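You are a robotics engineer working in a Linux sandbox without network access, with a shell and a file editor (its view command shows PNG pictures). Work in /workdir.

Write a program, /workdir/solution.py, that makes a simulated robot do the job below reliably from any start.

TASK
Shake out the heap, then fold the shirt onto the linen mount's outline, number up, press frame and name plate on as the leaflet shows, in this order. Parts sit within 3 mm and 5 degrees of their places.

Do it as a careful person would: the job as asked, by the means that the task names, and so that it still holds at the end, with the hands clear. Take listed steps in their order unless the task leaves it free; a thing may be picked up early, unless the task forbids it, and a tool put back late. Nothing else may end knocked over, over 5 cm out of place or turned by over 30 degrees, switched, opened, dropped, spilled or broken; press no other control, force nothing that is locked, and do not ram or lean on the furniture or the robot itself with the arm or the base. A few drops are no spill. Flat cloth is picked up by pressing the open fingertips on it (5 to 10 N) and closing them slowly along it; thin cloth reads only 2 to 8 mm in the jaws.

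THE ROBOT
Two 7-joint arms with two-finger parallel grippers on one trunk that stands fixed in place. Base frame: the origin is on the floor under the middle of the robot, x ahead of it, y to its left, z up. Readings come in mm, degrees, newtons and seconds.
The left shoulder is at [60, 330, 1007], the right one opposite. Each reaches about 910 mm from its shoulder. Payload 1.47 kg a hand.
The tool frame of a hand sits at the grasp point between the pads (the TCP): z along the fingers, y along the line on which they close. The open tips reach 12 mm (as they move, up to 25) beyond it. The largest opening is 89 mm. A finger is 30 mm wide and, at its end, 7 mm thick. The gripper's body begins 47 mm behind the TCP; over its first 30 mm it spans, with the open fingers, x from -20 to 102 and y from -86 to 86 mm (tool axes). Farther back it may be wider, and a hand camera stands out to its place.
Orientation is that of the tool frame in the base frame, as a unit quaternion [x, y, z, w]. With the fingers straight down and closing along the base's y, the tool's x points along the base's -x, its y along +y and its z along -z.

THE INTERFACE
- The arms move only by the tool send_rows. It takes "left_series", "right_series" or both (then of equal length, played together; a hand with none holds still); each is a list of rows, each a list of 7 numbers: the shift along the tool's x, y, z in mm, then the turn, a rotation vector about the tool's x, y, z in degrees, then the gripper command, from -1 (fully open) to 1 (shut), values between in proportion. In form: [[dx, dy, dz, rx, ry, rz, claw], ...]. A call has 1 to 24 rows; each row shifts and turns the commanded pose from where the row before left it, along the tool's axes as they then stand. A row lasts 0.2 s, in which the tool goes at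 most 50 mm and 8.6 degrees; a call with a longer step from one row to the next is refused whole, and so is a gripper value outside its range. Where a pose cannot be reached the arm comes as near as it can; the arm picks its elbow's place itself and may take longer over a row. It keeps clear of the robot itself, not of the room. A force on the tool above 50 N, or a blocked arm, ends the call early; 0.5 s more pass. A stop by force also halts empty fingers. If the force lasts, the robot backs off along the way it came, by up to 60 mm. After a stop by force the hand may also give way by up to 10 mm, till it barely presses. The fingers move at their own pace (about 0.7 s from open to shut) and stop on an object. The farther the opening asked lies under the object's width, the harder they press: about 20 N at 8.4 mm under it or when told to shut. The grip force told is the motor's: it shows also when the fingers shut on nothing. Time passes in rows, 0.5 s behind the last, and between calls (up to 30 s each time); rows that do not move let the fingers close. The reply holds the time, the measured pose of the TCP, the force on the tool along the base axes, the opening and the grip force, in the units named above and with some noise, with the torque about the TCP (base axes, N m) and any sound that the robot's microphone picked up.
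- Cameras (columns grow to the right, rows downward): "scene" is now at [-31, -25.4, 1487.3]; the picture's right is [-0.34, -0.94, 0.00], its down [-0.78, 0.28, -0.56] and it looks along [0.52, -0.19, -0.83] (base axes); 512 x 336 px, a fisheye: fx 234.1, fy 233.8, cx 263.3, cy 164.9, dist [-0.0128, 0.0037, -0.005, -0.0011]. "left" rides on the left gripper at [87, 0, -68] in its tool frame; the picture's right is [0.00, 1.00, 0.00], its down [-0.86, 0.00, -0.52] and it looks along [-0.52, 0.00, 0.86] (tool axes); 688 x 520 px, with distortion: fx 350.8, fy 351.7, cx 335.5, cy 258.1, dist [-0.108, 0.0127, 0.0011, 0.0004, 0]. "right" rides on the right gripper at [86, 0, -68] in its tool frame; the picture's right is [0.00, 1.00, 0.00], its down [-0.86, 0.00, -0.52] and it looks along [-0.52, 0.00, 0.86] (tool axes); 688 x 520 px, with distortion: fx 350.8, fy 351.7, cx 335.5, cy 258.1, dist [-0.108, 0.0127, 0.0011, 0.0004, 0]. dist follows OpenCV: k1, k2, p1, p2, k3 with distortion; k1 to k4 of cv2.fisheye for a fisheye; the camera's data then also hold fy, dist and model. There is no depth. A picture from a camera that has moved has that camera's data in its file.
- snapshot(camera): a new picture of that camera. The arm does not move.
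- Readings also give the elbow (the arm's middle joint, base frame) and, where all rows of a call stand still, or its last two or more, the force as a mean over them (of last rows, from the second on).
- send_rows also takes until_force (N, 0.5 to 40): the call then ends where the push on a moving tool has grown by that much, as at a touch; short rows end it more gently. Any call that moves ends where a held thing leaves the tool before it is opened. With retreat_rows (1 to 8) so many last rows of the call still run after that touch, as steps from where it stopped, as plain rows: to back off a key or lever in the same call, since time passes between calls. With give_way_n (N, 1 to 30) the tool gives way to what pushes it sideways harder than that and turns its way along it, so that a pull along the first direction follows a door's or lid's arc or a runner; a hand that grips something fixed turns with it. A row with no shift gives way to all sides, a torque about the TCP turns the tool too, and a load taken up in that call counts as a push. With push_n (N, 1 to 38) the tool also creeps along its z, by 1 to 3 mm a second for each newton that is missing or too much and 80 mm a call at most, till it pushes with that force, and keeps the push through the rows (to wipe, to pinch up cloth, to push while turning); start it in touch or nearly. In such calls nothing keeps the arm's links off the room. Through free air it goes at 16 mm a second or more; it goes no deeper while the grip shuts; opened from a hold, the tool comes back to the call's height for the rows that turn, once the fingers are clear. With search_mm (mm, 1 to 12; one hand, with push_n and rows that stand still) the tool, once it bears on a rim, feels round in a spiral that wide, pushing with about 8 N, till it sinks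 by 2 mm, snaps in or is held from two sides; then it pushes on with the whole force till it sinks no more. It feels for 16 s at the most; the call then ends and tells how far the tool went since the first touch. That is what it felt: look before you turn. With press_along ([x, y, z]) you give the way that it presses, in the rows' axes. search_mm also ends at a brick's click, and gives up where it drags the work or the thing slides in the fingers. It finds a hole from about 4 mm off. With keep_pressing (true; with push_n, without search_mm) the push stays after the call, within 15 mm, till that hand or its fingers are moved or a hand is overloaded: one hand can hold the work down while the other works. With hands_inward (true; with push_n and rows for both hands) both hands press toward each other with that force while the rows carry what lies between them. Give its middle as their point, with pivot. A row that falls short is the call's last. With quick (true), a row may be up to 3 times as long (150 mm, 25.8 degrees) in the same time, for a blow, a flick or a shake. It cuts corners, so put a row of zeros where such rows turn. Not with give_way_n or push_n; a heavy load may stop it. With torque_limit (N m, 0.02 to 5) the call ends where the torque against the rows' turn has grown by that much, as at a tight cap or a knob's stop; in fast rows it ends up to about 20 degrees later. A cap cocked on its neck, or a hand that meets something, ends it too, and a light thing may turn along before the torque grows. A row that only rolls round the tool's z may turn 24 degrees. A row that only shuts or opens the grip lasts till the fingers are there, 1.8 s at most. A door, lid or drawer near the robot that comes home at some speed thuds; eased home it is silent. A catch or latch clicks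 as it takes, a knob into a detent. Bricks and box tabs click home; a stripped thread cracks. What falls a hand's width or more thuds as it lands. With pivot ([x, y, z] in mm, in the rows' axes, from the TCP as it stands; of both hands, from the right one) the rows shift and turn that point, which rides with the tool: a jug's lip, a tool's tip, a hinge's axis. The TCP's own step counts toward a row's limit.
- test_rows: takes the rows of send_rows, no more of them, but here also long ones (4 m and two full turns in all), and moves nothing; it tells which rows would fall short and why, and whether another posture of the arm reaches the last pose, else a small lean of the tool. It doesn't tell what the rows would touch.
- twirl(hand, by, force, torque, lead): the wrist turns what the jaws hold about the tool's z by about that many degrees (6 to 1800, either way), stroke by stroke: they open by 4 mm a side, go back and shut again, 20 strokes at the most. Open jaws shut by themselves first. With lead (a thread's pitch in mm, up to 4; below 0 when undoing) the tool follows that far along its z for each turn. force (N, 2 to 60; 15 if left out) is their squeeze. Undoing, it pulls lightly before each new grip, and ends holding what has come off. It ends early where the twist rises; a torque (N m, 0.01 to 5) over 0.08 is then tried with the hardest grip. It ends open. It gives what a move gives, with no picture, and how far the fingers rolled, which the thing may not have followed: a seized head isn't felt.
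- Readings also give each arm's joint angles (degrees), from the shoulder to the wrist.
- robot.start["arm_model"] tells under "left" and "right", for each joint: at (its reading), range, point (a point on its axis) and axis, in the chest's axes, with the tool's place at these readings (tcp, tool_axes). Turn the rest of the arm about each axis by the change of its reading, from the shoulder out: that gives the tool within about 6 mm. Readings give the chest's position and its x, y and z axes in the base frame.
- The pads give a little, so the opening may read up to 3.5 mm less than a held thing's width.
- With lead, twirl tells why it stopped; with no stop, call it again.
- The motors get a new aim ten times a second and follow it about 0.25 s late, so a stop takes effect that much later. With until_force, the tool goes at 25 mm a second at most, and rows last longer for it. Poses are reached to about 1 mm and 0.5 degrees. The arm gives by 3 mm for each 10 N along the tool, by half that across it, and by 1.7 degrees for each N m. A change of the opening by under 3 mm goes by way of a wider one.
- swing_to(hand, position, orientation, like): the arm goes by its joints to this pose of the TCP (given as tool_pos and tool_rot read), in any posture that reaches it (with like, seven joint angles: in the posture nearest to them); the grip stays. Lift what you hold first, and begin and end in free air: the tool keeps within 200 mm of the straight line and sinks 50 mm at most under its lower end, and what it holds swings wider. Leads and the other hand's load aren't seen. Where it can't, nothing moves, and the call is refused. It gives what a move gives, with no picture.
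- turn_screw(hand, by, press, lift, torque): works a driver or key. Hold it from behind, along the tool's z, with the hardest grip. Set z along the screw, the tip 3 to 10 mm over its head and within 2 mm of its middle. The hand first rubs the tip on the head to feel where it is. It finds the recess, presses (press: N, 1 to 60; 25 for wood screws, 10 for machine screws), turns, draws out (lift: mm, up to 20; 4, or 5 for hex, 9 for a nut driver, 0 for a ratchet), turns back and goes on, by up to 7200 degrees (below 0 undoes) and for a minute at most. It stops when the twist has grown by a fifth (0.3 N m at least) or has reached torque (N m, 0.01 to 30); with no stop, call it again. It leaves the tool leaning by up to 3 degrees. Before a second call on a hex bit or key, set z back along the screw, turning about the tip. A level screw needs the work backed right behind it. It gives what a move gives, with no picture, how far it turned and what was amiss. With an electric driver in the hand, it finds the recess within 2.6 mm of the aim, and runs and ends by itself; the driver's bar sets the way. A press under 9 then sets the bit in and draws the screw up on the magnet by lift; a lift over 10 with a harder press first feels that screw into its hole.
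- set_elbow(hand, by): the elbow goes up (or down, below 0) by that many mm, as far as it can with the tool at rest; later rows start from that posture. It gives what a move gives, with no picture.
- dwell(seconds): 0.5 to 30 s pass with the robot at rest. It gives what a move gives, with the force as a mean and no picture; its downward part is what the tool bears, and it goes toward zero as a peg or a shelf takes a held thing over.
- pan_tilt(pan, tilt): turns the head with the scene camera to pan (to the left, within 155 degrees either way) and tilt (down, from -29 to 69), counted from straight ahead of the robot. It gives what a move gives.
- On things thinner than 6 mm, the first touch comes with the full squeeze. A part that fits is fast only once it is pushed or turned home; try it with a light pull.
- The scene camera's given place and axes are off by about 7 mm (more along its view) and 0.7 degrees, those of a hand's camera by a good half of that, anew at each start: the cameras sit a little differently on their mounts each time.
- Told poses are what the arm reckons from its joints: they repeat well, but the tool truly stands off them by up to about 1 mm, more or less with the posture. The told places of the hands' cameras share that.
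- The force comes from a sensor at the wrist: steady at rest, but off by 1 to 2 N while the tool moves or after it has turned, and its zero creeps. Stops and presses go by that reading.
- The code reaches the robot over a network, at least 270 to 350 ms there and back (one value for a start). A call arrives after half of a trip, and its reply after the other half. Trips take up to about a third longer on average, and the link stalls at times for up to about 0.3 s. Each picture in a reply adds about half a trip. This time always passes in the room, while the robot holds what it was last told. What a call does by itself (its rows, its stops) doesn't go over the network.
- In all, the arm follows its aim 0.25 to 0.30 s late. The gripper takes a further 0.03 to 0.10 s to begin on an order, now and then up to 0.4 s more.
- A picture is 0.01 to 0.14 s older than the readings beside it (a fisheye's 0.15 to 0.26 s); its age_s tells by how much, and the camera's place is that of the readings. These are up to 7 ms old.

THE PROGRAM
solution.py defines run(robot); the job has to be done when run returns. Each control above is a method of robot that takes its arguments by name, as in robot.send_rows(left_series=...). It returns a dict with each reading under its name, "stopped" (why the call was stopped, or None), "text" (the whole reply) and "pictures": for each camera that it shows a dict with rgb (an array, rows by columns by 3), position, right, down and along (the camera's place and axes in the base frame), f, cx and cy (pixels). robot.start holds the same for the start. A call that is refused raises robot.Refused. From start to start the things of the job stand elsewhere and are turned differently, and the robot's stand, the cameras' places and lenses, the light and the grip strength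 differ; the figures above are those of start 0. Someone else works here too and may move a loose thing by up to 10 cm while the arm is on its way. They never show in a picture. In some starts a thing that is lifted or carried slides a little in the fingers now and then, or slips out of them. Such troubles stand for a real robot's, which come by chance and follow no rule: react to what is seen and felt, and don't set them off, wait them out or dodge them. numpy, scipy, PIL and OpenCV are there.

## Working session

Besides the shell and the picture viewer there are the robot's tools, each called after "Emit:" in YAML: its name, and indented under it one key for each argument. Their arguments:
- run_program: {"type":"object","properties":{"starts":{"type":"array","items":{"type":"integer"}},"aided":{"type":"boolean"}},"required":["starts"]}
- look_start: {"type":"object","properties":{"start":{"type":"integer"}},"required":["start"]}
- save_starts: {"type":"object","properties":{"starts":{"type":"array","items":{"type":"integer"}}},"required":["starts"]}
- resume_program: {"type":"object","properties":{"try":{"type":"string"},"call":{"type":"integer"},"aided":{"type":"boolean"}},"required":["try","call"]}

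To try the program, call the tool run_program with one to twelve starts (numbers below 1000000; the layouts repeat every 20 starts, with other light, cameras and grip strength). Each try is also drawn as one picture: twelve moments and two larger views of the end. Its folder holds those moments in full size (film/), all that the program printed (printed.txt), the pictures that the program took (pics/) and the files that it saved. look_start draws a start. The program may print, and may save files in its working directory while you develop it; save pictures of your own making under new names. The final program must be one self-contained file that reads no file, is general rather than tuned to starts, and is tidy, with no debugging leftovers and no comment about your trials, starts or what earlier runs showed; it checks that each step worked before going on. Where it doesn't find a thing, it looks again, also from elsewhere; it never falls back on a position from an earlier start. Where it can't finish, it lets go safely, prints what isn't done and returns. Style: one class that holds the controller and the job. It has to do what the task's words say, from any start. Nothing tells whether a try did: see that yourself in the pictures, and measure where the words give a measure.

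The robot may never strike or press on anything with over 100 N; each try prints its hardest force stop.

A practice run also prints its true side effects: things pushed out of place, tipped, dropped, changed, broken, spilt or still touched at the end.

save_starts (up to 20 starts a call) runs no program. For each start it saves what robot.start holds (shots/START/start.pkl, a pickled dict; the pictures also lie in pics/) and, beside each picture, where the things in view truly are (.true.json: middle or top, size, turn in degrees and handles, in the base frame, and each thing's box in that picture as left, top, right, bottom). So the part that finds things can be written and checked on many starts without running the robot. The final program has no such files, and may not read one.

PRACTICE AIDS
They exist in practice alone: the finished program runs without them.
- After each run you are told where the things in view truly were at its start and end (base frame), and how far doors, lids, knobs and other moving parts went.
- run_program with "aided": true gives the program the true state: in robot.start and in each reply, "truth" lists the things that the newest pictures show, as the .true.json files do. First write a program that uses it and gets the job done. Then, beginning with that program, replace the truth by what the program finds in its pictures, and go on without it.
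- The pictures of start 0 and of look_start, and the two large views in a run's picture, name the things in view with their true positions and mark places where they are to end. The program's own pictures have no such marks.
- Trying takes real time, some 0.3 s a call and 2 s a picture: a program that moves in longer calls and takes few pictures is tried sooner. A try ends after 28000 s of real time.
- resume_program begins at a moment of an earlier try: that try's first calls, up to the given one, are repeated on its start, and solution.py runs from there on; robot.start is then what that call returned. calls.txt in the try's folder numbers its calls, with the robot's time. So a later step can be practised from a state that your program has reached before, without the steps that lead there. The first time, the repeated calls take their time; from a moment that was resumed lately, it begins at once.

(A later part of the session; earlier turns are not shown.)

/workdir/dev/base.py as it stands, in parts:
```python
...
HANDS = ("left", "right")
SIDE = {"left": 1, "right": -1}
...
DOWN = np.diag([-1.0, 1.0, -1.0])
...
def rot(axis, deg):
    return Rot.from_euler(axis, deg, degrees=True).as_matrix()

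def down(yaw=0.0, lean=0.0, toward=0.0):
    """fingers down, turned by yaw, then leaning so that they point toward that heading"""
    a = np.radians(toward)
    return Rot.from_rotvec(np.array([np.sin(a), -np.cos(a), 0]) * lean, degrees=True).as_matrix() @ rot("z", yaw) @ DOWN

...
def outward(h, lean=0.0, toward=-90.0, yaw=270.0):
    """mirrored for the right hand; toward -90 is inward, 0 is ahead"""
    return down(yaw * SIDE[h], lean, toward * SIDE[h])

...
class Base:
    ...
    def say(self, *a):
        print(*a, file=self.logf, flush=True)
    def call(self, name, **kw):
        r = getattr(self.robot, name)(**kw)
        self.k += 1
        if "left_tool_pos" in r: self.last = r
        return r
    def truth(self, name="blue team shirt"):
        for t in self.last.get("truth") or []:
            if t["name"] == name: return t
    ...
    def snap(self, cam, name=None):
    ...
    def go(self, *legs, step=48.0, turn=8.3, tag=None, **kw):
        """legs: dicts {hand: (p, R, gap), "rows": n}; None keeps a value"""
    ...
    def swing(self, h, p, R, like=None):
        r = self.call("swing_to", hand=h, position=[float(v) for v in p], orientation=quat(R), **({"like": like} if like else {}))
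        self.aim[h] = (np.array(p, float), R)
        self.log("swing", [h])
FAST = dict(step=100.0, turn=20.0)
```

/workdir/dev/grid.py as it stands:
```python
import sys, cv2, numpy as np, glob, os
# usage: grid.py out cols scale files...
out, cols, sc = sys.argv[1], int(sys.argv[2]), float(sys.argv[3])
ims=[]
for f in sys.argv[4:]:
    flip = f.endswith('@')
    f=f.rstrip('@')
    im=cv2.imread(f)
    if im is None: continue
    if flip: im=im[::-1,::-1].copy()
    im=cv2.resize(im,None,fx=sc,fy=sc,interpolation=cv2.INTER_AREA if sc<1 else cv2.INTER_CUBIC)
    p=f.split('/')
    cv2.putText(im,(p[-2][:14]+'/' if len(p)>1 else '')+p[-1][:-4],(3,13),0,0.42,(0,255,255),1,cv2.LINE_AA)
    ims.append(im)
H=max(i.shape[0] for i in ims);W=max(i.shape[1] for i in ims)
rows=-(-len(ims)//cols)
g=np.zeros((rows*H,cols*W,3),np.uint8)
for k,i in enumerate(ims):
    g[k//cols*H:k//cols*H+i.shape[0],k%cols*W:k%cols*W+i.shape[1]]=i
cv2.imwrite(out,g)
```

```bash
cd /workdir; python3 dev/grid.py /tmp/a.png 5 0.8 runs/005_start0/p*_s.png runs/005_start2/p*{diag,dtail,sleeves,laid}_s.png; python3 dev/grid.py /tmp/b.png 3 0.9 runs/005_start{0,2,5}/p*laid_l.png runs/005_start0/p*{hang,tail}_l.png; cut -c1-150 runs/005_start0/log.txt | grep -v '^     [lr] ' | grep -v pic | paste -sd' ' | sed 's/stop=None//g'; grep -A1 pinch runs/005_start[02]/log.txt | grep ' [lr] ' | cut -c1-120
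```

```text
#1 swing t=5.5 real=5  #2 swing t=8.4 real=9  #5 over t=12.6 real=22  #6 pinch t=16.5 real=192  #7 hang t=20.6 real=259  length 379.0 3 #10 tail t=24.5 real=307  #13 over t=27.9 real=347  #14 pinch t=31.6 real=401  #15 hang t=36.8 real=576  length 428.0 1 #18 tail t=40.5 real=663  #21 over t=43.7 real=724  #22 pinch t=51.8 real=886  #23 hang t=56.8 real=942  length 483.0 3 #26 tail t=60.2 real=965  #29 over t=63.7 real=987  #30 pinch t=72.1 real=1058  #31 spread t=74.5 real=1082  #32 stretch t=77.1 real=1105 stop=stopped in row 5 (left hand): the force on the tool changed by as much as was asked; the commanded pose now lies on       stopped in row 5 (left hand): the force on the tool changed by as much as was asked; the commanded pose now lies on the row's line, as far along  span [  2.8 480.2  -1.8] #34 shake t=80.2 real=1133  held {'left': 3, 'right': 1} #36 lay t=83.6 real=1181  #38 open t=87.2 real=1232  #41 over t=90.4 real=1267  #42 pinch t=94.7 real=1321  #43 spread t=97.7 real=1368  #44 stretch t=99.5 real=1390 stop=stopped in row 2 (left hand): the force on the tool changed by as much as was asked; the commanded pose now lies on       stopped in row 2 (left hand): the force on the tool changed by as much as was asked; the commanded pose now lies on the row's line, as far along  span [  0.6 451.3   4.6] #46 shake t=103.4 real=1437  #48 lay t=108.0 real=1490  #49 open t=111.8 real=1515  #51 top t=114.7 real=1520 
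runs/005_start0/log.txt-     r [431, -183, 770] e[0.4, 0.8, 0.5] F[-1.8, 0.6, 6.8] g7.7/11 q[10, 10, 11, 144, -4, 27, 11
runs/005_start0/log.txt-     l [367, -83, 770] e[0.3, -1.7, 0.5] F[-0.9, -1.7, 5.1] g8.3/12 q[31, 28, 23, 118, -17, 37, 
runs/005_start0/log.txt-     r [367, -166, 770] e[0.6, -0.4, 1.0] F[-1.2, 0.5, 6.9] g6.4/9 q[11, 2, 17, 154, -1, 24, 119
runs/005_start0/log.txt-     l [343, -49, 768] e[1.4, -2.6, -0.7] F[1.1, -1.1, 5.8] g6.1/7 q[25, 22, 27, 128, -19, 32, 1
runs/005_start0/log.txt-     r [369, -219, 767] e[1.9, 1.6, -2.3] F[0.2, 2.1, 7.3] g3.8/20 q[24, -1, -4, 158, 0, 22, 40]
runs/005_start2/log.txt-     r [362, -178, 779] e[-0.3, -0.2, -0.3] F[-0.6, 0.8, 3.4] g8.3/12 q[10, -2, 17, 156, 1, 25, 
runs/005_start2/log.txt-     l [428, -34, 767] e[3.1, -1.3, -1.9] F[2.6, -0.2, 6.4] g5.2/22 q[28, 28, 18, 118, -14, 36, 
runs/005_start2/log.txt-     r [359, -179, 768] e[1.3, 0.7, -0.5] F[0.2, 1.6, 5.6] g6.5/9 q[7, 0, 20, 157, 0, 23, 117]
runs/005_start2/log.txt-     l [379, -5, 767] e[2.7, -2.3, -1.8] F[-0.4, 0.2, 5.9] g6.5/9 q[23, 20, 23, 130, -16, 31, 14
runs/005_start2/log.txt-     l [369, 25, 767] e[3.3, -1.7, -2.3] F[1.0, -1.5, 6.0] g5.2/5 q[25, 16, 19, 137, -11, 28, 72
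```

View /tmp/a.png

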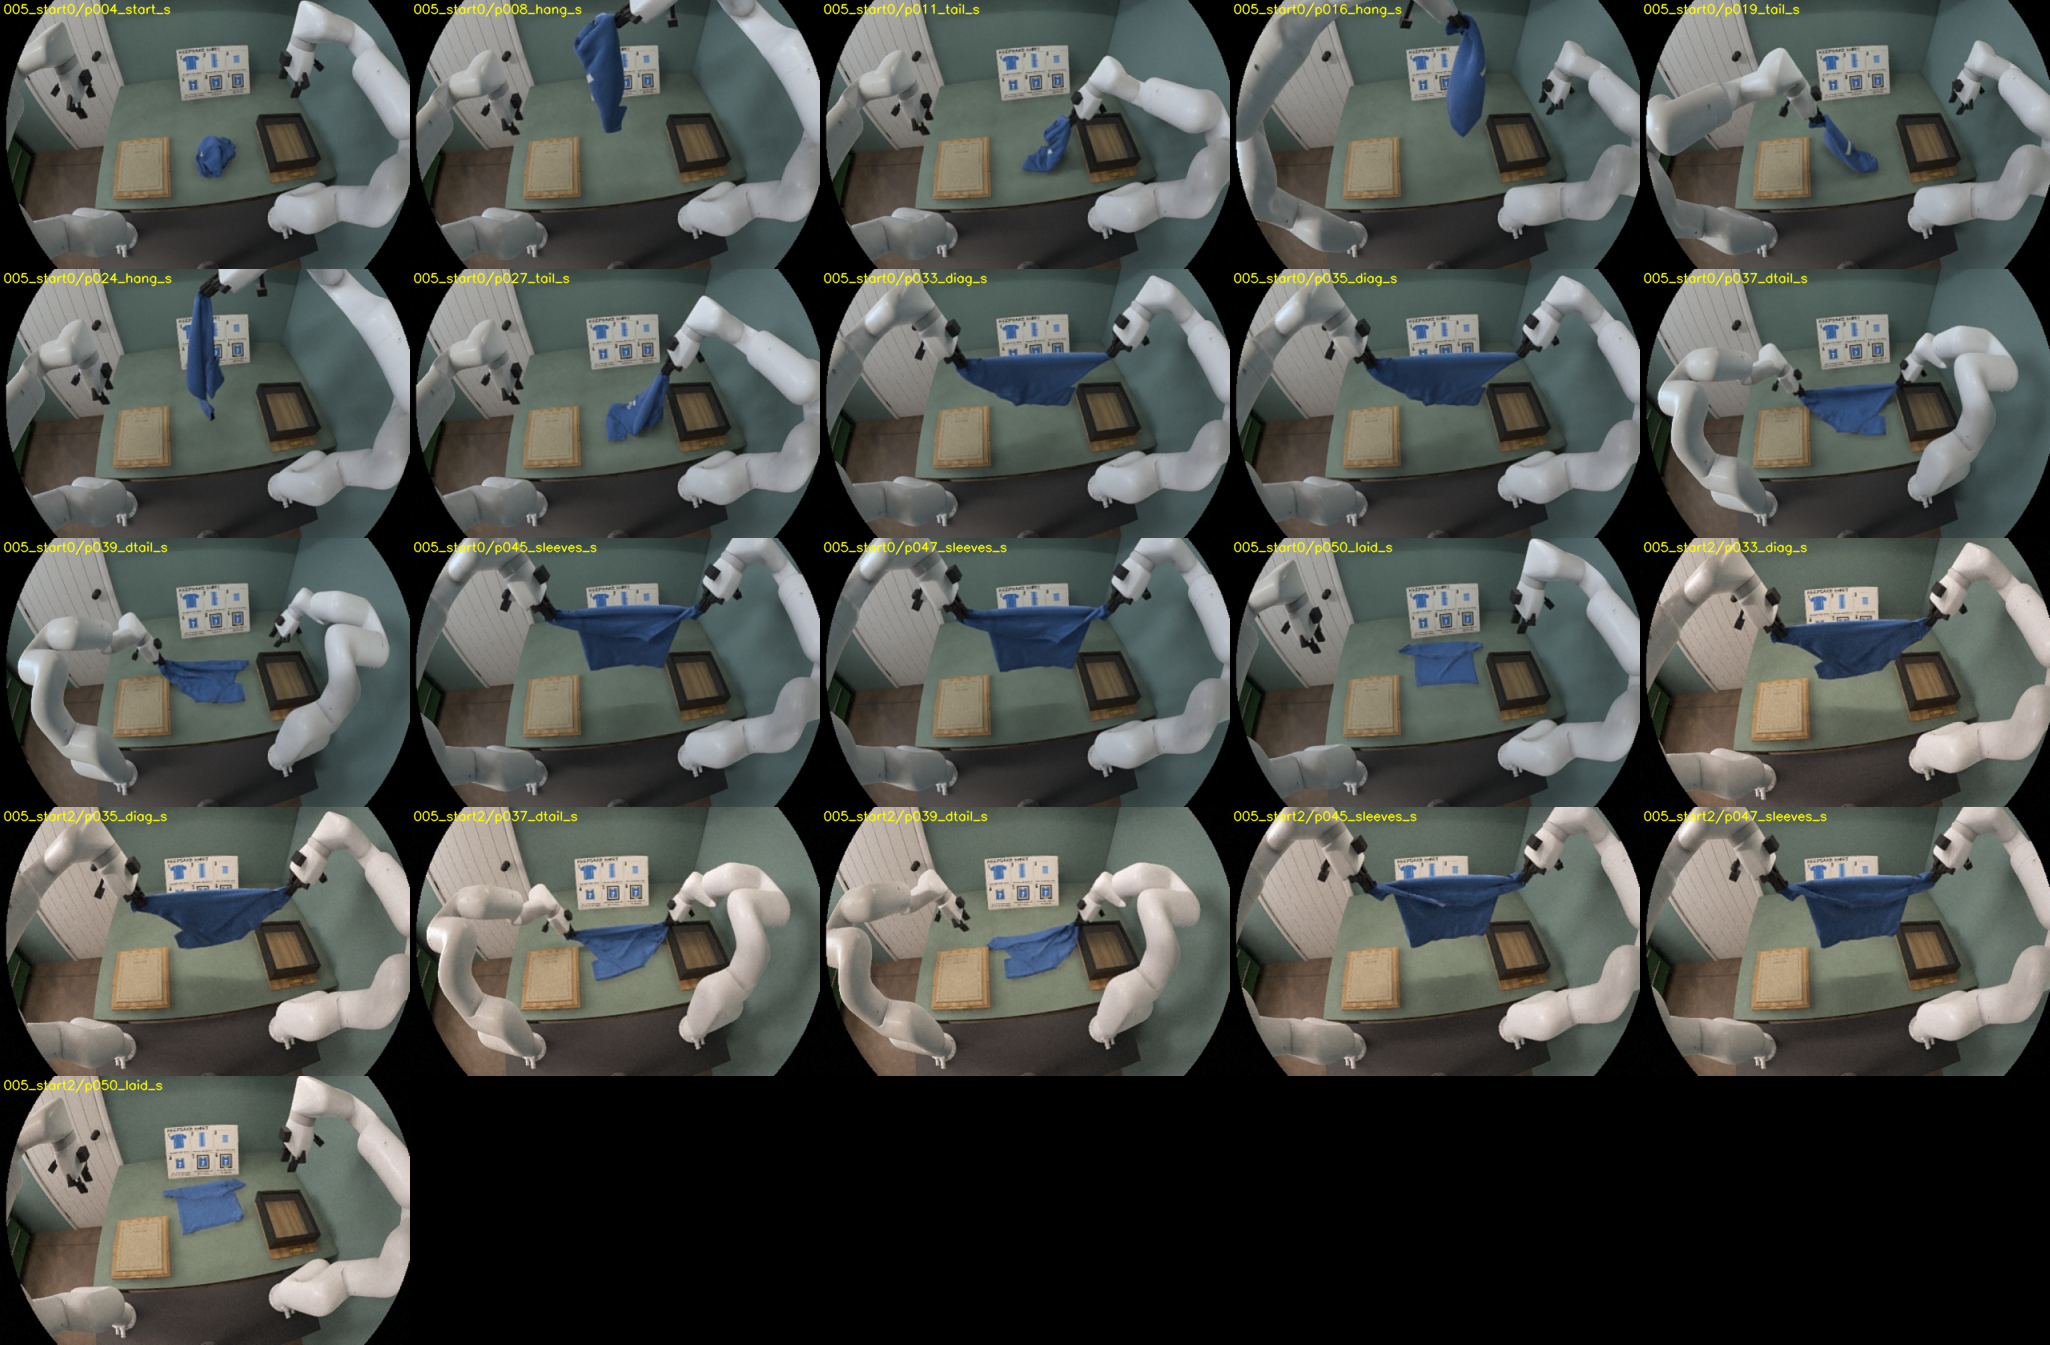

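View /tmp/b.png

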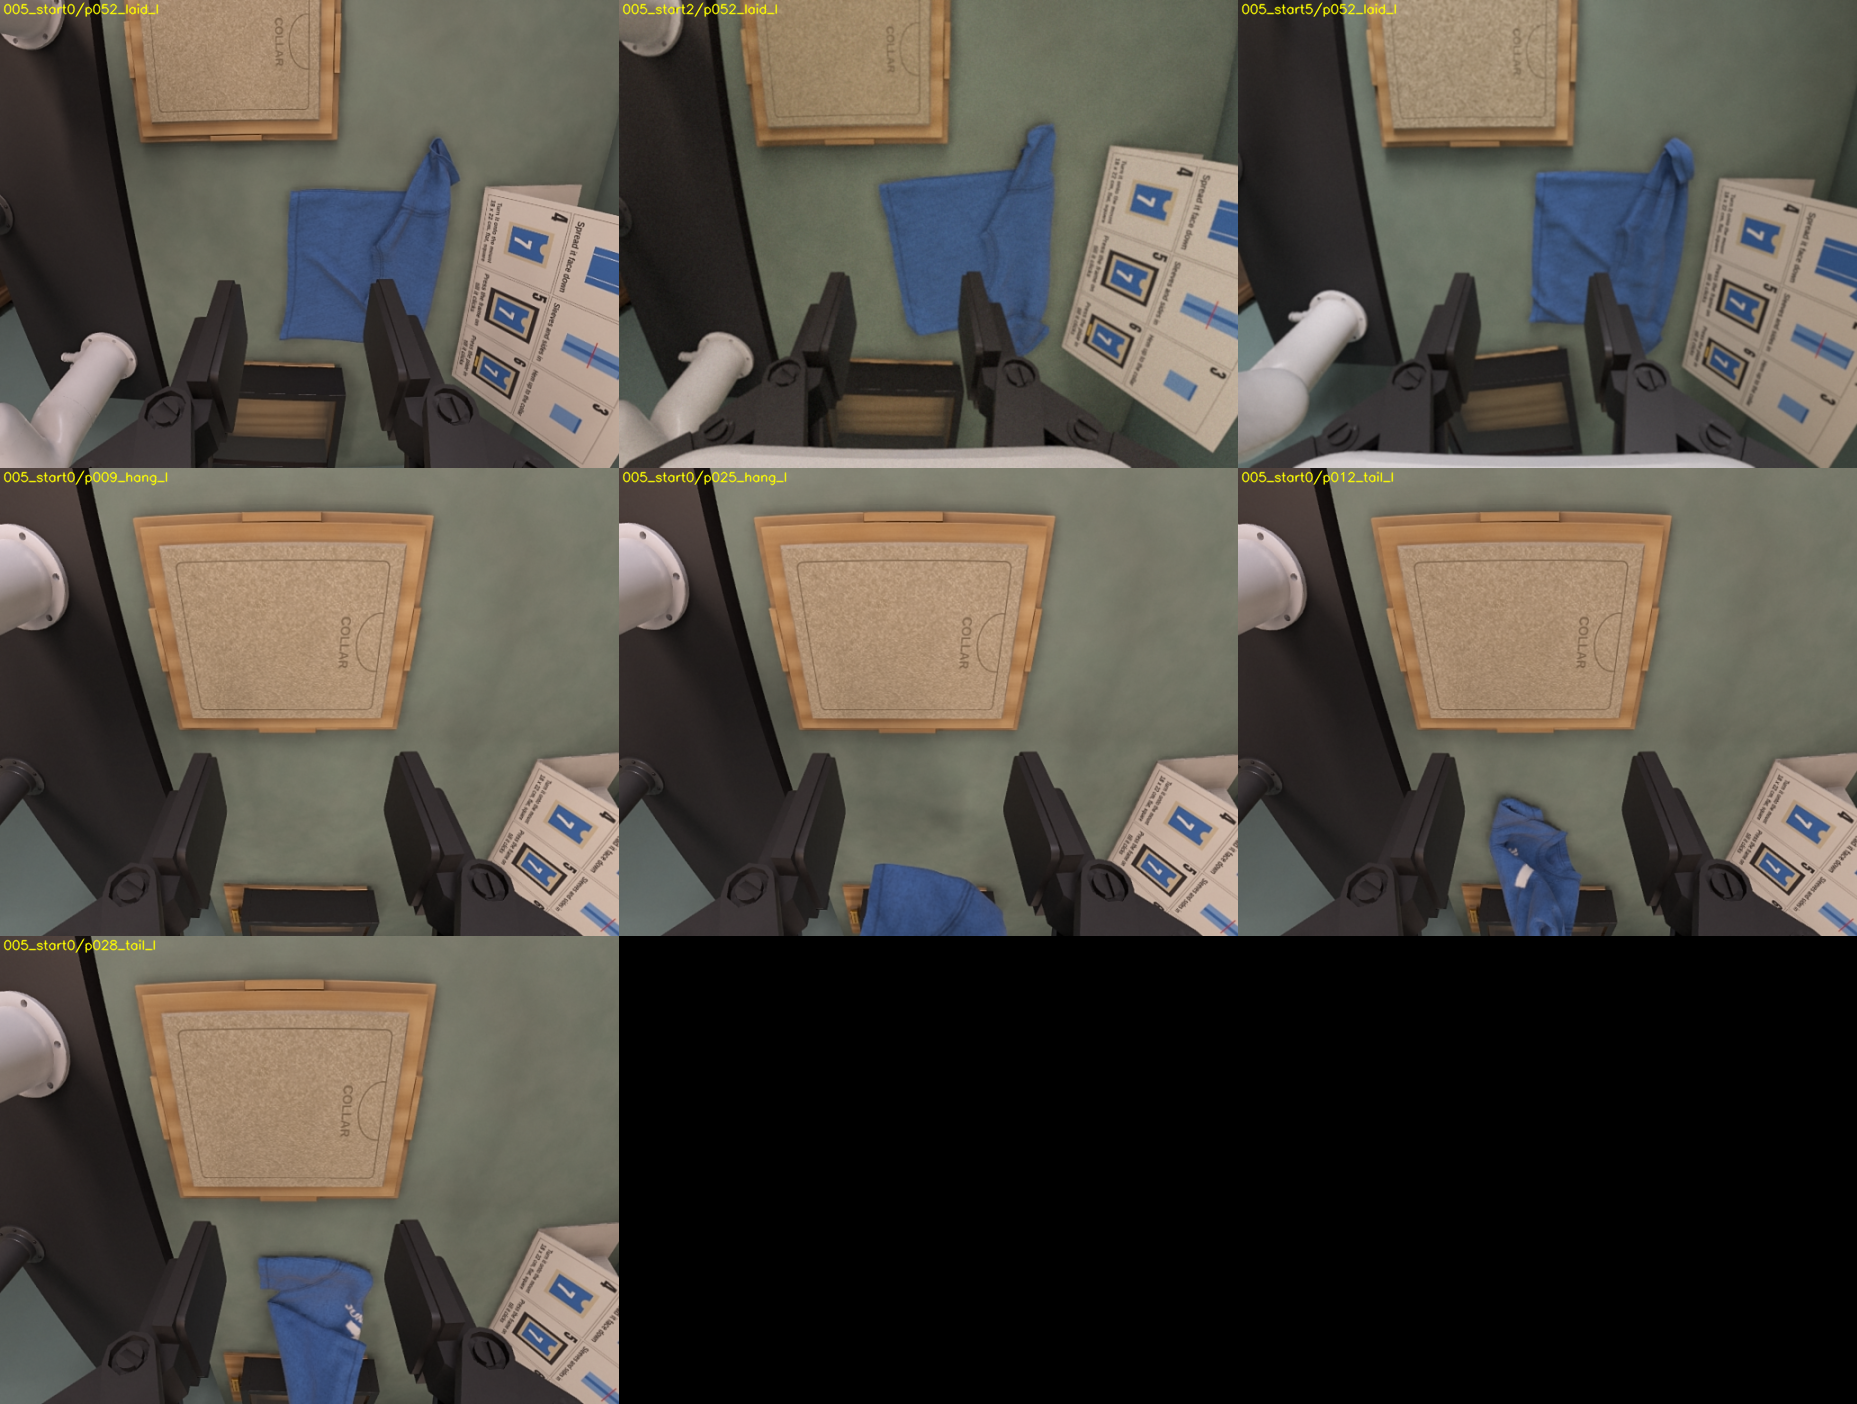

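```bash
cd /workdir; cat > dev/cam.py <<'EOF'
import numpy as np, cv2, pickle, glob
class View:
    def __init__(s, pic):
        s.rgb = np.asarray(pic["rgb"]); s.p = np.array(pic["position"], float)
        A = np.array([pic["right"], pic["down"], pic["along"]], float)
        u, _, v = np.linalg.svd(A); s.A = u @ v
        s.K = np.array([[pic["f"], 0, pic["cx"]], [0, pic["fy"], pic["cy"]], [0, 0, 1.0]])
        s.d = np.array(pic["dist"], float); s.fish = pic["model"] == "fisheye"
    def project(s, P):
        c = (np.asarray(P, float) - s.p) @ s.A.T
        z = np.maximum(c[..., 2], 1e-6); x, y = c[..., 0] / z, c[..., 1] / z
        r2 = x * x + y * y; d = s.d
        if s.fish:
            r = np.sqrt(r2) + 1e-12; t = np.arctan(r); t2 = t * t
            k = t * (1 + t2 * (d[0] + t2 * (d[1] + t2 * (d[2] + t2 * d[3])))) / r
            u, v = x * k, y * k
        else:
            k = 1 + r2 * (d[0] + r2 * (d[1] + r2 * d[4]))
            u = x * k + 2 * d[2] * x * y + d[3] * (r2 + 2 * x * x); v = y * k + d[2] * (r2 + 2 * y * y) + 2 * d[3] * x * y
        return np.stack([u * s.K[0, 0] + s.K[0, 2], v * s.K[1, 1] + s.K[1, 2]], -1)
    def top(s, x1, y1, nx, ny, z, res=1.0, img=None):
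        xs, ys = np.meshgrid(x1 - np.arange(int(nx / res)) * res, y1 - np.arange(int(ny / res)) * res, indexing="ij")
        m = np.clip(s.project(np.stack([xs, ys, np.full_like(xs, z)], -1)), -1e4, 1e4).astype(np.float32)
        return cv2.remap(s.rgb if img is None else img, m[..., 0], m[..., 1], cv2.INTER_CUBIC)
def load(pat):
    d = pickle.load(open(sorted(glob.glob(pat))[-1], "rb")); return View(d["pic"]), d.get("state")
def shirt(st):
    for t in st.get("truth") or []:
        if t["name"] == "blue team shirt": return np.array(t["own_corners"] + [t["neck"]])
EOF
cat > /tmp/t.py <<'EOF'
import sys; sys.path.insert(0,'/workdir/dev')
from cam import *
o=[]
for s,y0 in ((0,-120),(2,-100),(5,-190)):
    v,st=load(f'/workdir/runs/005_start{s}/p*laid_l.pkl')
    im=v.top(800,y0+300,450,600,745)[:,:,::-1].copy()
    im=cv2.convertScaleAbs(im,alpha=1.6)
    for k in range(0,600,50): cv2.line(im,(k,0),(k,8),(0,255,255)); cv2.line(im,(0,k),(8,k),(0,255,255))
    for c in shirt(st): cv2.circle(im,(int(y0+300-c[1]),int(800-c[0])),3,(0,0,255),-1)
    o.append(im)
cv2.imwrite('/tmp/a.png',np.hstack(o))
EOF
python3 /tmp/t.py; python3 dev/grid.py /tmp/b.png 5 0.7 $(for s in 1 6 9 13 16; do ls runs/005_start$s/p*_tail_s.png | tail -2;  ls runs/005_start$s/p*_diag_s.png | tail -1; ls runs/005_start$s/p*_dtail_s.png | tail -1;ls runs/005_start$s/p*_sleeves_s.png | tail -1; done); grep -A1 -h 'stop=.*50 N\|stop=.*force of\|stop=[^Ns]\|stop=st.*above' runs/005*/log.txt | cut -c1-200 | head -20
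```

```text
#27 lay t=58.7 real=906 stop=stopped in row 9 (right hand): the force on the tool passed its limit at 50 N (the readings are from after the stop); the commanded pose is now the measured one
     l [340, 136, 843] e[-209.8, 0.5, 246.1] F[-0.4, -1.0, -2.1] g6.9/16 q[10, -18, 19, 159, 42, 36, 85]
--
#32 over t=65.0 real=962 stop=stopped in row 6 (left hand): the force on the tool passed its limit at 50 N (the readings are from after the stop); the commanded pose is now the measured one
     l [358, 106, 787] e[1.1, -2.7, 18.2] F[-1.1, 0.5, 3.1] g60.5/1 q[12, 3, 25, 149, -3, 29, 59]
--
#35 lay t=77.2 real=1098 stop=stopped in row 9 (right hand): the force on the tool passed its limit at 50 N (the readings are from after the stop); the commanded pose is now the measured one
     l [340, 5, 845] e[-210.2, 3.8, 225.6] F[1.8, 1.7, -0.1] g8.0/27 q[-14, -5, 61, 146, 41, 28, 102]
--
#36 lay t=79.2 real=1120 stop=stopped in row 9 (right hand): the force on the tool passed its limit at 50 N (the readings are from after the stop); the commanded pose is now the measured one
     l [339, 42, 796] e[-211.2, -3.7, 217.5] F[0.0, -2.9, 0.4] g4.0/22 q[15, 2, 30, 151, 46, 19, 92]
--
#41 over t=85.3 real=1209 stop=stopped in row 6 (left hand): the force on the tool passed its limit at 50 N (the readings are from after the stop); the commanded pose is now the measured one
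     l [374, -7, 780] e[-1.0, -0.3, 10.8] F[0.1, -0.2, 0.3] g63.7/0 q[20, 19, 27, 129, -15, 35, 77]
--
#36 lay t=79.4 real=1338 stop=stopped in row 10 (right hand): the force on the tool passed its limit at 50 N (the readings are from after the stop); the commanded pose is now the measured one
     l [340, 104, 843] e[-209.8, -0.1, 239.2] F[0.0, -2.8, -4.2] g9.2/21 q[14, -14, 20, 156, 41, 34, 90]
--
#41 over t=85.6 real=1428 stop=stopped in row 6 (left hand): the force on the tool passed its limit at 50 N (the readings are from after the stop); the commanded pose is now the measured one
     l [347, 108, 787] e[1.8, -4.0, 18.4] F[-2.2, -1.3, 1.9] g59.8/1 q[14, 1, 24, 151, -1, 28, 58]
```

View /tmp/a.png

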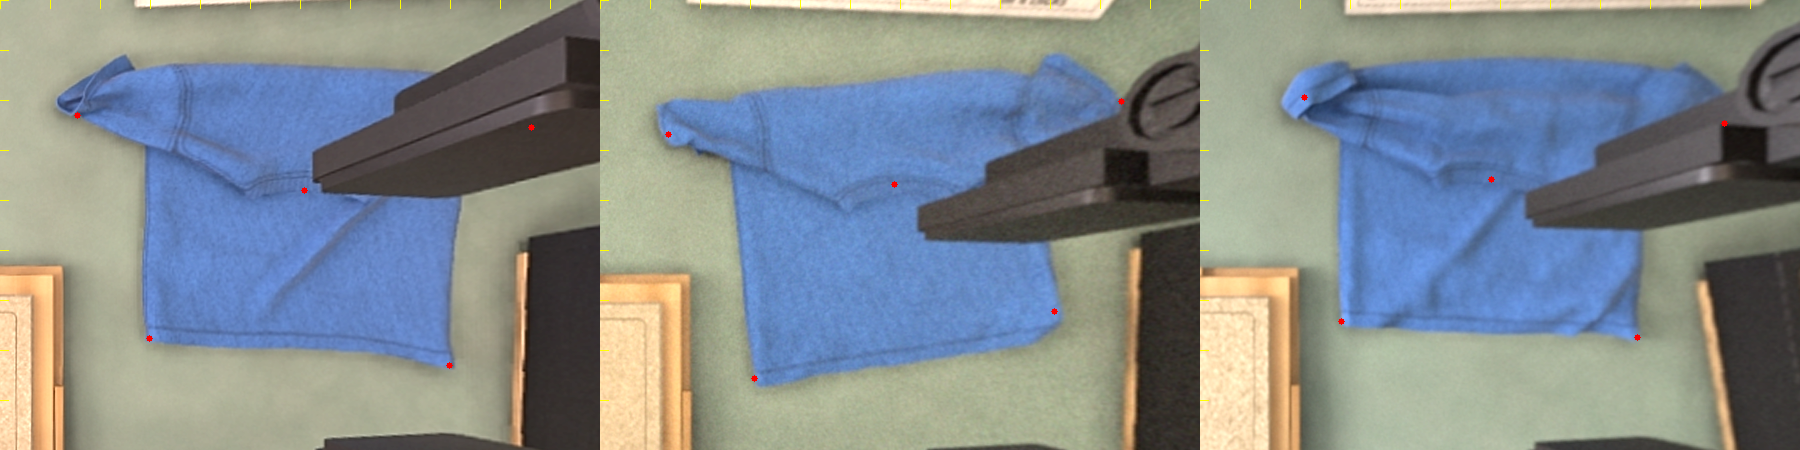

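View /tmp/b.png

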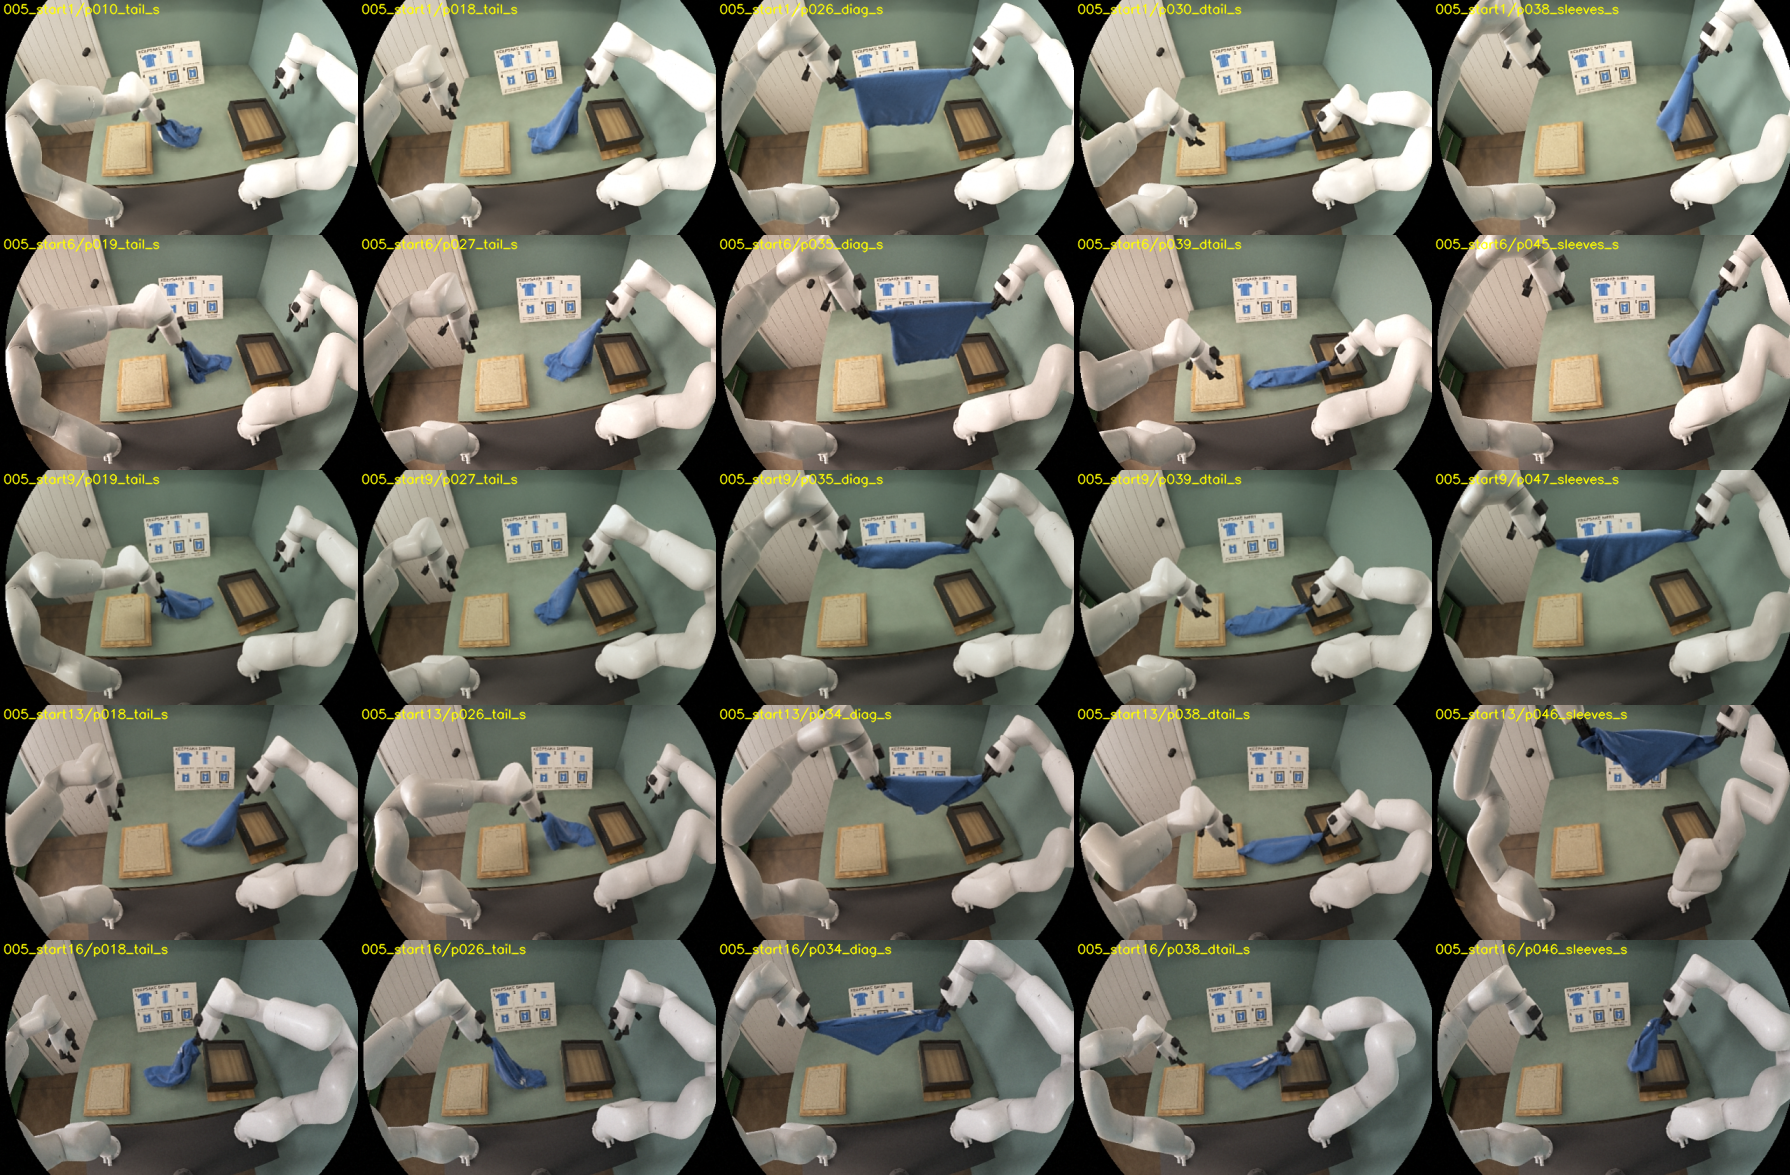

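```bash
cd /workdir
cat > /tmp/t.py <<'EOF'
import sys; sys.path.insert(0,'/workdir/dev')
from cam import *
v,st=load('/workdir/runs/002_start0/frame2.pkl'); a=cv2.resize(v.rgb[::-1,::-1,::-1][100:380,80:620],None,fx=2,fy=2,interpolation=cv2.INTER_CUBIC)
a=(255*(a/255.)**0.55).astype(np.uint8)
v,st=load('/workdir/runs/002_start0/frame1.pkl'); b=v.top(600,-290,400,340,823,res=1/1.4)[:,:,::-1]; b=(255*(b/255.)**0.55).astype(np.uint8)
v,st=load('/workdir/runs/002_start0/mount1.pkl'); c=v.top(580,420,400,340,767,res=1/1.4)[:,:,::-1]
cv2.imwrite('/tmp/a.png',np.hstack([a,b,c]))
EOF
python3 /tmp/t.py
cat > dev/e5.py <<'EOF'
def run(robot):
    b = Base(robot)
    PARK = {h: ([400, 330 * SIDE[h], 1150], outward(h)) for h in HANDS}
    for h in HANDS: b.swing(h, *PARK[h], like=[10, -20, 0, 110, 0, 90, 95])
    b.call("pan_tilt", pan=-8, tilt=52)
    b.snap("scene", "start")
    F = b.truth("glazed box frame"); M = b.truth("linen mount")
    fc = np.array(F["centre"]); fy = F["yaw"] + 90; mc = np.array(M["centre"])
    Rf = rot("z", fy)
    def fp(x, y, z): return fc * [1, 1, 0] + Rf @ [x, y, 0] + Z * z
    def look(h, target, dist, yaw, tilt, name):
        # the camera looks at the target; tilt 0 keeps the fingers down
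        R = rot("z", yaw * SIDE[h]) @ rot("y", tilt) @ DOWN
        along = R @ [-0.42, 0, 0.907]
        p = np.array(target) - along * dist - R @ [87, 0, -68]
        b.go({h: (p, R, 89)} | FAST, tag="look"); b.snap(h, name)
    for yaw, tilt, d in ((270, 20, 380), (200, 10, 380), (130, 20, 380), (60, 0, 330)):
        look("left", mc, d, yaw, tilt, "mount")
    b.go({"left": ([400, 250, 1150], down(170))} | FAST, {"left": PARK["left"]} | FAST)
    for yaw, tilt, d in ((270, 25, 400), (200, 10, 380), (130, 20, 380), (60, 0, 330)):
        look("right", fc + Z * 30, d, yaw, tilt, "frame")
    look("right", fp(0, 117, 823), 170, 100, 0, "rim")
    look("right", fp(-137, 0, 823), 170, 170, 10, "rim")
    look("right", fp(-174, 0, 760), 230, 100, 10, "plate")
    # feel the glass and the rim
    R = rot("z", fy) @ down(-180)
    b.go({"right": (fp(-30, 0, 930), R, 0)} | FAST, {"right": (fp(-30, 0, 852),)})
    b.go({"right": (fp(-30, 0, 815),), "step": 3}, until_force=3, tag="glass")
    b.go({"right": (fp(-30, 0, 870),)}, {"right": (fp(0, 117, 870),)}, {"right": (fp(0, 117, 856),)})
    b.go({"right": (fp(0, 117, 830),), "step": 3}, until_force=3, tag="rim")
    b.go({"right": (fp(0, 117, 880), None, 45)}, {"right": (fp(0, 117, 852),)})
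    b.go({"right": (fp(0, 117, 815),), "step": 3}, until_force=3, tag="astride")
    b.go({"right": (b.aim["right"][0] + Z * 1.5,)}, {"right": (None, None, 0), "rows": 4}, dict(rows=3), tag="grip")
    b.say(b.last["right_ft_torque"])
    b.snap("right", "grip")
    z = b.aim["right"][0]
    for dz in (6, 20, 50):
        b.go({"right": (z + Z * dz,), "step": 8}, dict(rows=3), tag="lift"); b.say(b.last["right_ft_torque"])
    b.snap("scene", "lift"); b.snap("right", "lift")
    b.say(b.truth("glazed box frame"))
    b.go({"right": (z,), "step": 8}, {"right": (None, None, 45), "rows": 3}, {"right": (z + Z * 80,)}, tag="down")
    b.snap("right", "down")
    b.say(b.last["truth"])
EOF
cat dev/base.py dev/e5.py > solution.py
```

```text
(no output)
```

View /tmp/a.png

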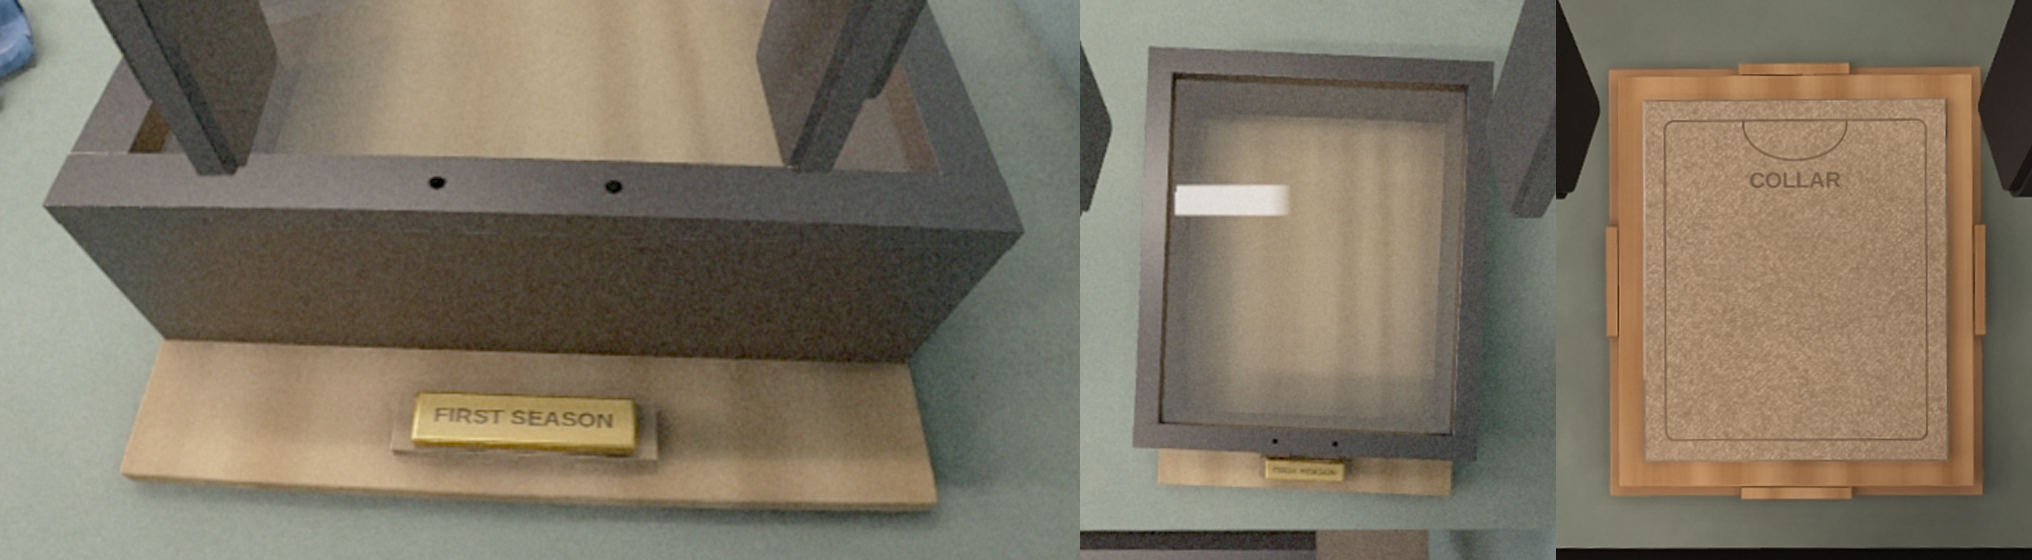

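Emit:
run_program:
  starts: [1,7,16]
  aided: true

```text
start 1: the program ran to its end; ended at 68 s after 42 calls; force stops 0; side effects: none; picture: runs/006_start1/film.png
truly, at the start (base frame, mm): blue team shirt middle [399.0, -93.0, 770.0], its own corners (two of the hem, then the upper outer ends) [[329.0, -101.0, 742.0], [383.0, -95.0, 741.0], [435.0, -195.0, 741.0], [339.0, -18.0, 741.0]], the middle of its top edge [484.0, -119.0, 744.0], 20% lying open; glazed box frame middle [415.0, -471.0, 787.0], turned -90.0 degrees; name plate middle [241.0, -470.0, 757.0], turned -90.0 degrees; linen mount middle [380.0, 249.0, 759.0], turned -90.0 degrees; mounting pad middle [380.0, 249.0, 749.0], turned -90.0 degrees
truly, at the end (base frame, mm): blue team shirt middle [399.0, -93.0, 770.0], its own corners (two of the hem, then the upper outer ends) [[329.0, -101.0, 742.0], [383.0, -95.0, 741.0], [435.0, -195.0, 741.0], [339.0, -18.0, 741.0]], the middle of its top edge [484.0, -119.0, 744.0], 20% lying open; glazed box frame middle [416.0, -470.0, 787.0], turned -90.0 degrees; name plate middle [241.0, -470.0, 757.0], turned -90.0 degrees; box frame board middle [384.0, -471.0, 748.0], turned -90.0 degrees; linen mount middle [380.0, 249.0, 759.0], turned -90.0 degrees; mounting pad middle [380.0, 249.0, 749.0], turned -90.0 degrees

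start 7: the program ran to its end; ended at 65 s after 42 calls; force stops 0; side effects: none; picture: runs/006_start7/film.png
truly, at the start (base frame, mm): blue team shirt middle [398.0, -193.0, 770.0], its own corners (two of the hem, then the upper outer ends) [[329.0, -201.0, 742.0], [383.0, -195.0, 741.0], [435.0, -295.0, 741.0], [339.0, -118.0, 741.0]], the middle of its top edge [484.0, -220.0, 744.0], 20% lying open; glazed box frame middle [416.0, -560.0, 787.0], turned -92.0 degrees; name plate middle [242.0, -554.0, 757.0], turned -92.0 degrees; linen mount middle [380.0, 149.0, 759.0], turned -90.0 degrees; mounting pad middle [380.0, 149.0, 749.0], turned -90.0 degrees; box frame board middle [385.0, -559.0, 748.0], turned -92.0 degrees
truly, at the end (base frame, mm): blue team shirt middle [398.0, -193.0, 770.0], its own corners (two of the hem, then the upper outer ends) [[329.0, -201.0, 742.0], [383.0, -195.0, 741.0], [435.0, -295.0, 741.0], [339.0, -118.0, 741.0]], the middle of its top edge [484.0, -220.0, 744.0], 20% lying open; glazed box frame middle [414.0, -561.0, 787.0], turned -92.0 degrees; name plate middle [242.0, -554.0, 757.0], turned -92.0 degrees; box frame board middle [385.0, -559.0, 748.0], turned -92.0 degrees; linen mount middle [380.0, 149.0, 759.0], turned -90.0 degrees; mounting pad middle [380.0, 149.0, 749.0], turned -90.0 degrees

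start 16: the program ran to its end; ended at 73 s after 43 calls; force stops 0; side effects: none; picture: runs/006_start16/film.png
truly, at the start (base frame, mm): blue team shirt middle [381.0, -18.0, 770.0], its own corners (two of the hem, then the upper outer ends) [[451.0, -11.0, 742.0], [397.0, -17.0, 741.0], [345.0, 83.0, 741.0], [441.0, -94.0, 741.0]], the middle of its top edge [296.0, 8.0, 744.0], 20% lying open; glazed box frame middle [421.0, -324.0, 787.0], turned -97.0 degrees; name plate middle [248.0, -303.0, 757.0], turned -97.0 degrees; box frame board middle [390.0, -321.0, 748.0], turned -97.0 degrees; linen mount middle [380.0, 349.0, 759.0], turned -90.0 degrees; mounting pad middle [380.0, 349.0, 749.0], turned -90.0 degrees; shirt leaflet middle [889.0, -31.0, 873.0], turned -91.0 degrees
truly, at the end (base frame, mm): blue team shirt middle [381.0, -18.0, 770.0], its own corners (two of the hem, then the upper outer ends) [[451.0, -11.0, 742.0], [397.0, -17.0, 741.0], [345.0, 83.0, 741.0], [441.0, -94.0, 741.0]], the middle of its top edge [296.0, 8.0, 744.0], 20% lying open; glazed box frame middle [421.0, -324.0, 787.0], turned -97.0 degrees; name plate middle [248.0, -303.0, 757.0], turned -97.0 degrees; box frame board middle [390.0, -321.0, 748.0], turned -97.0 degrees; linen mount middle [380.0, 349.0, 759.0], turned -90.0 degrees; mounting pad middle [380.0, 349.0, 749.0], turned -90.0 degrees
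```

```bash
cd /workdir; grep -h 'short by' runs/006*/log.txt | cut -c1-170; sed -n '/glass/,$p' runs/006_start1/log.txt | cut -c1-220 | grep -v 'stopped in row.*stopped\|^     stopped\|pic p'; python3 dev/grid.py /tmp/b.png 3 0.9 runs/006_start1/p*{rim,plate,grip,lift}*.png
```

```text
#29 glass t=44.7 real=66 stop=stopped in row 8 (right hand): the force on the tool changed by as much as was asked; the commanded pose now lies on the row's line, as far along as the tool got
     r [384, -471, 836] e[-0.7, 0.4, 20.5] F[-0.8, 0.0, 0.9] g0.0/19 q[31, -16, -56, 150, -21, 40, -8]
#31 rim t=48.8 real=72 stop=stopped in row 5 (right hand): the force on the tool changed by as much as was asked; the commanded pose now lies on the row's line, as far along as the tool got
     r [416, -354, 847] e[1.5, -0.2, 17.1] F[0.0, -0.1, 0.4] g0.0/18 q[37, -13, -41, 149, -14, 41, 6]
#33 astride t=52.6 real=77 stop=stopped in row 8 (right hand): the force on the tool changed by as much as was asked; the commanded pose now lies on the row's line, as far along as the tool got
     r [414, -354, 835] e[-0.7, -0.2, 19.6] F[-0.2, 0.1, 0.6] g44.9/0 q[36, -11, -41, 150, -12, 39, 5]
#34 grip t=55.5 real=83 stop=None
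     r [415, -355, 836] e[0.4, -0.5, 0.4] F[0.3, -1.6, 2.4] g17.9/25 q[36, -12, -41, 150, -12, 39, 6]
[-0.15, -0.17, -0.29]
#36 lift t=57.9 real=89 stop=None
     r [414, -354, 841] e[0.0, -0.2, -1.4] F[-0.5, 0.0, -4.0] g17.9/26 q[36, -12, -41, 150, -12, 40, 6]
[0.25, 0.01, -0.12]
#37 lift t=59.9 real=93 stop=None
     r [415, -354, 857] e[0.4, -0.1, 0.7] F[0.4, 0.3, -3.3] g18.4/25 q[35, -15, -40, 149, -14, 44, 6]
[0.21, 0.23, -0.02]
#38 lift t=62.3 real=98 stop=None
     r [414, -354, 887] e[0.2, 0.1, 0.7] F[-0.2, 0.4, -3.5] g19.6/25 q[34, -19, -37, 147, -15, 50, 8]
[0.23, 0.1, -0.12]
{'name': 'glazed box frame', 'centre': [415.0, -462.0, 812.0], 'size': [252.0, 292.0, 72.0], 'yaw': -90.0, 'tilt': 12, 'foot_top_z': [751.0, 873.0]}
#41 down t=67.2 real=108 stop=None
     r [414, -354, 916] e[-0.5, -0.2, 0.3] F[0.1, 0.0, 0.2] g44.9/0 q[34, -23, -36, 144, -16, 56, 9]
[{'name': 'blue team shirt', 'centre': [399.0, -93.0, 770.0], 'corners': [[291.0, -92.0, 751.0], [439.0, -207.0, 748.0], [495.0, -137.0, 742.0], [385.0, -5.0, 749.0]], 'top_z': 838.0, 'own_corners': [[329.0, -101.0, 742.
```

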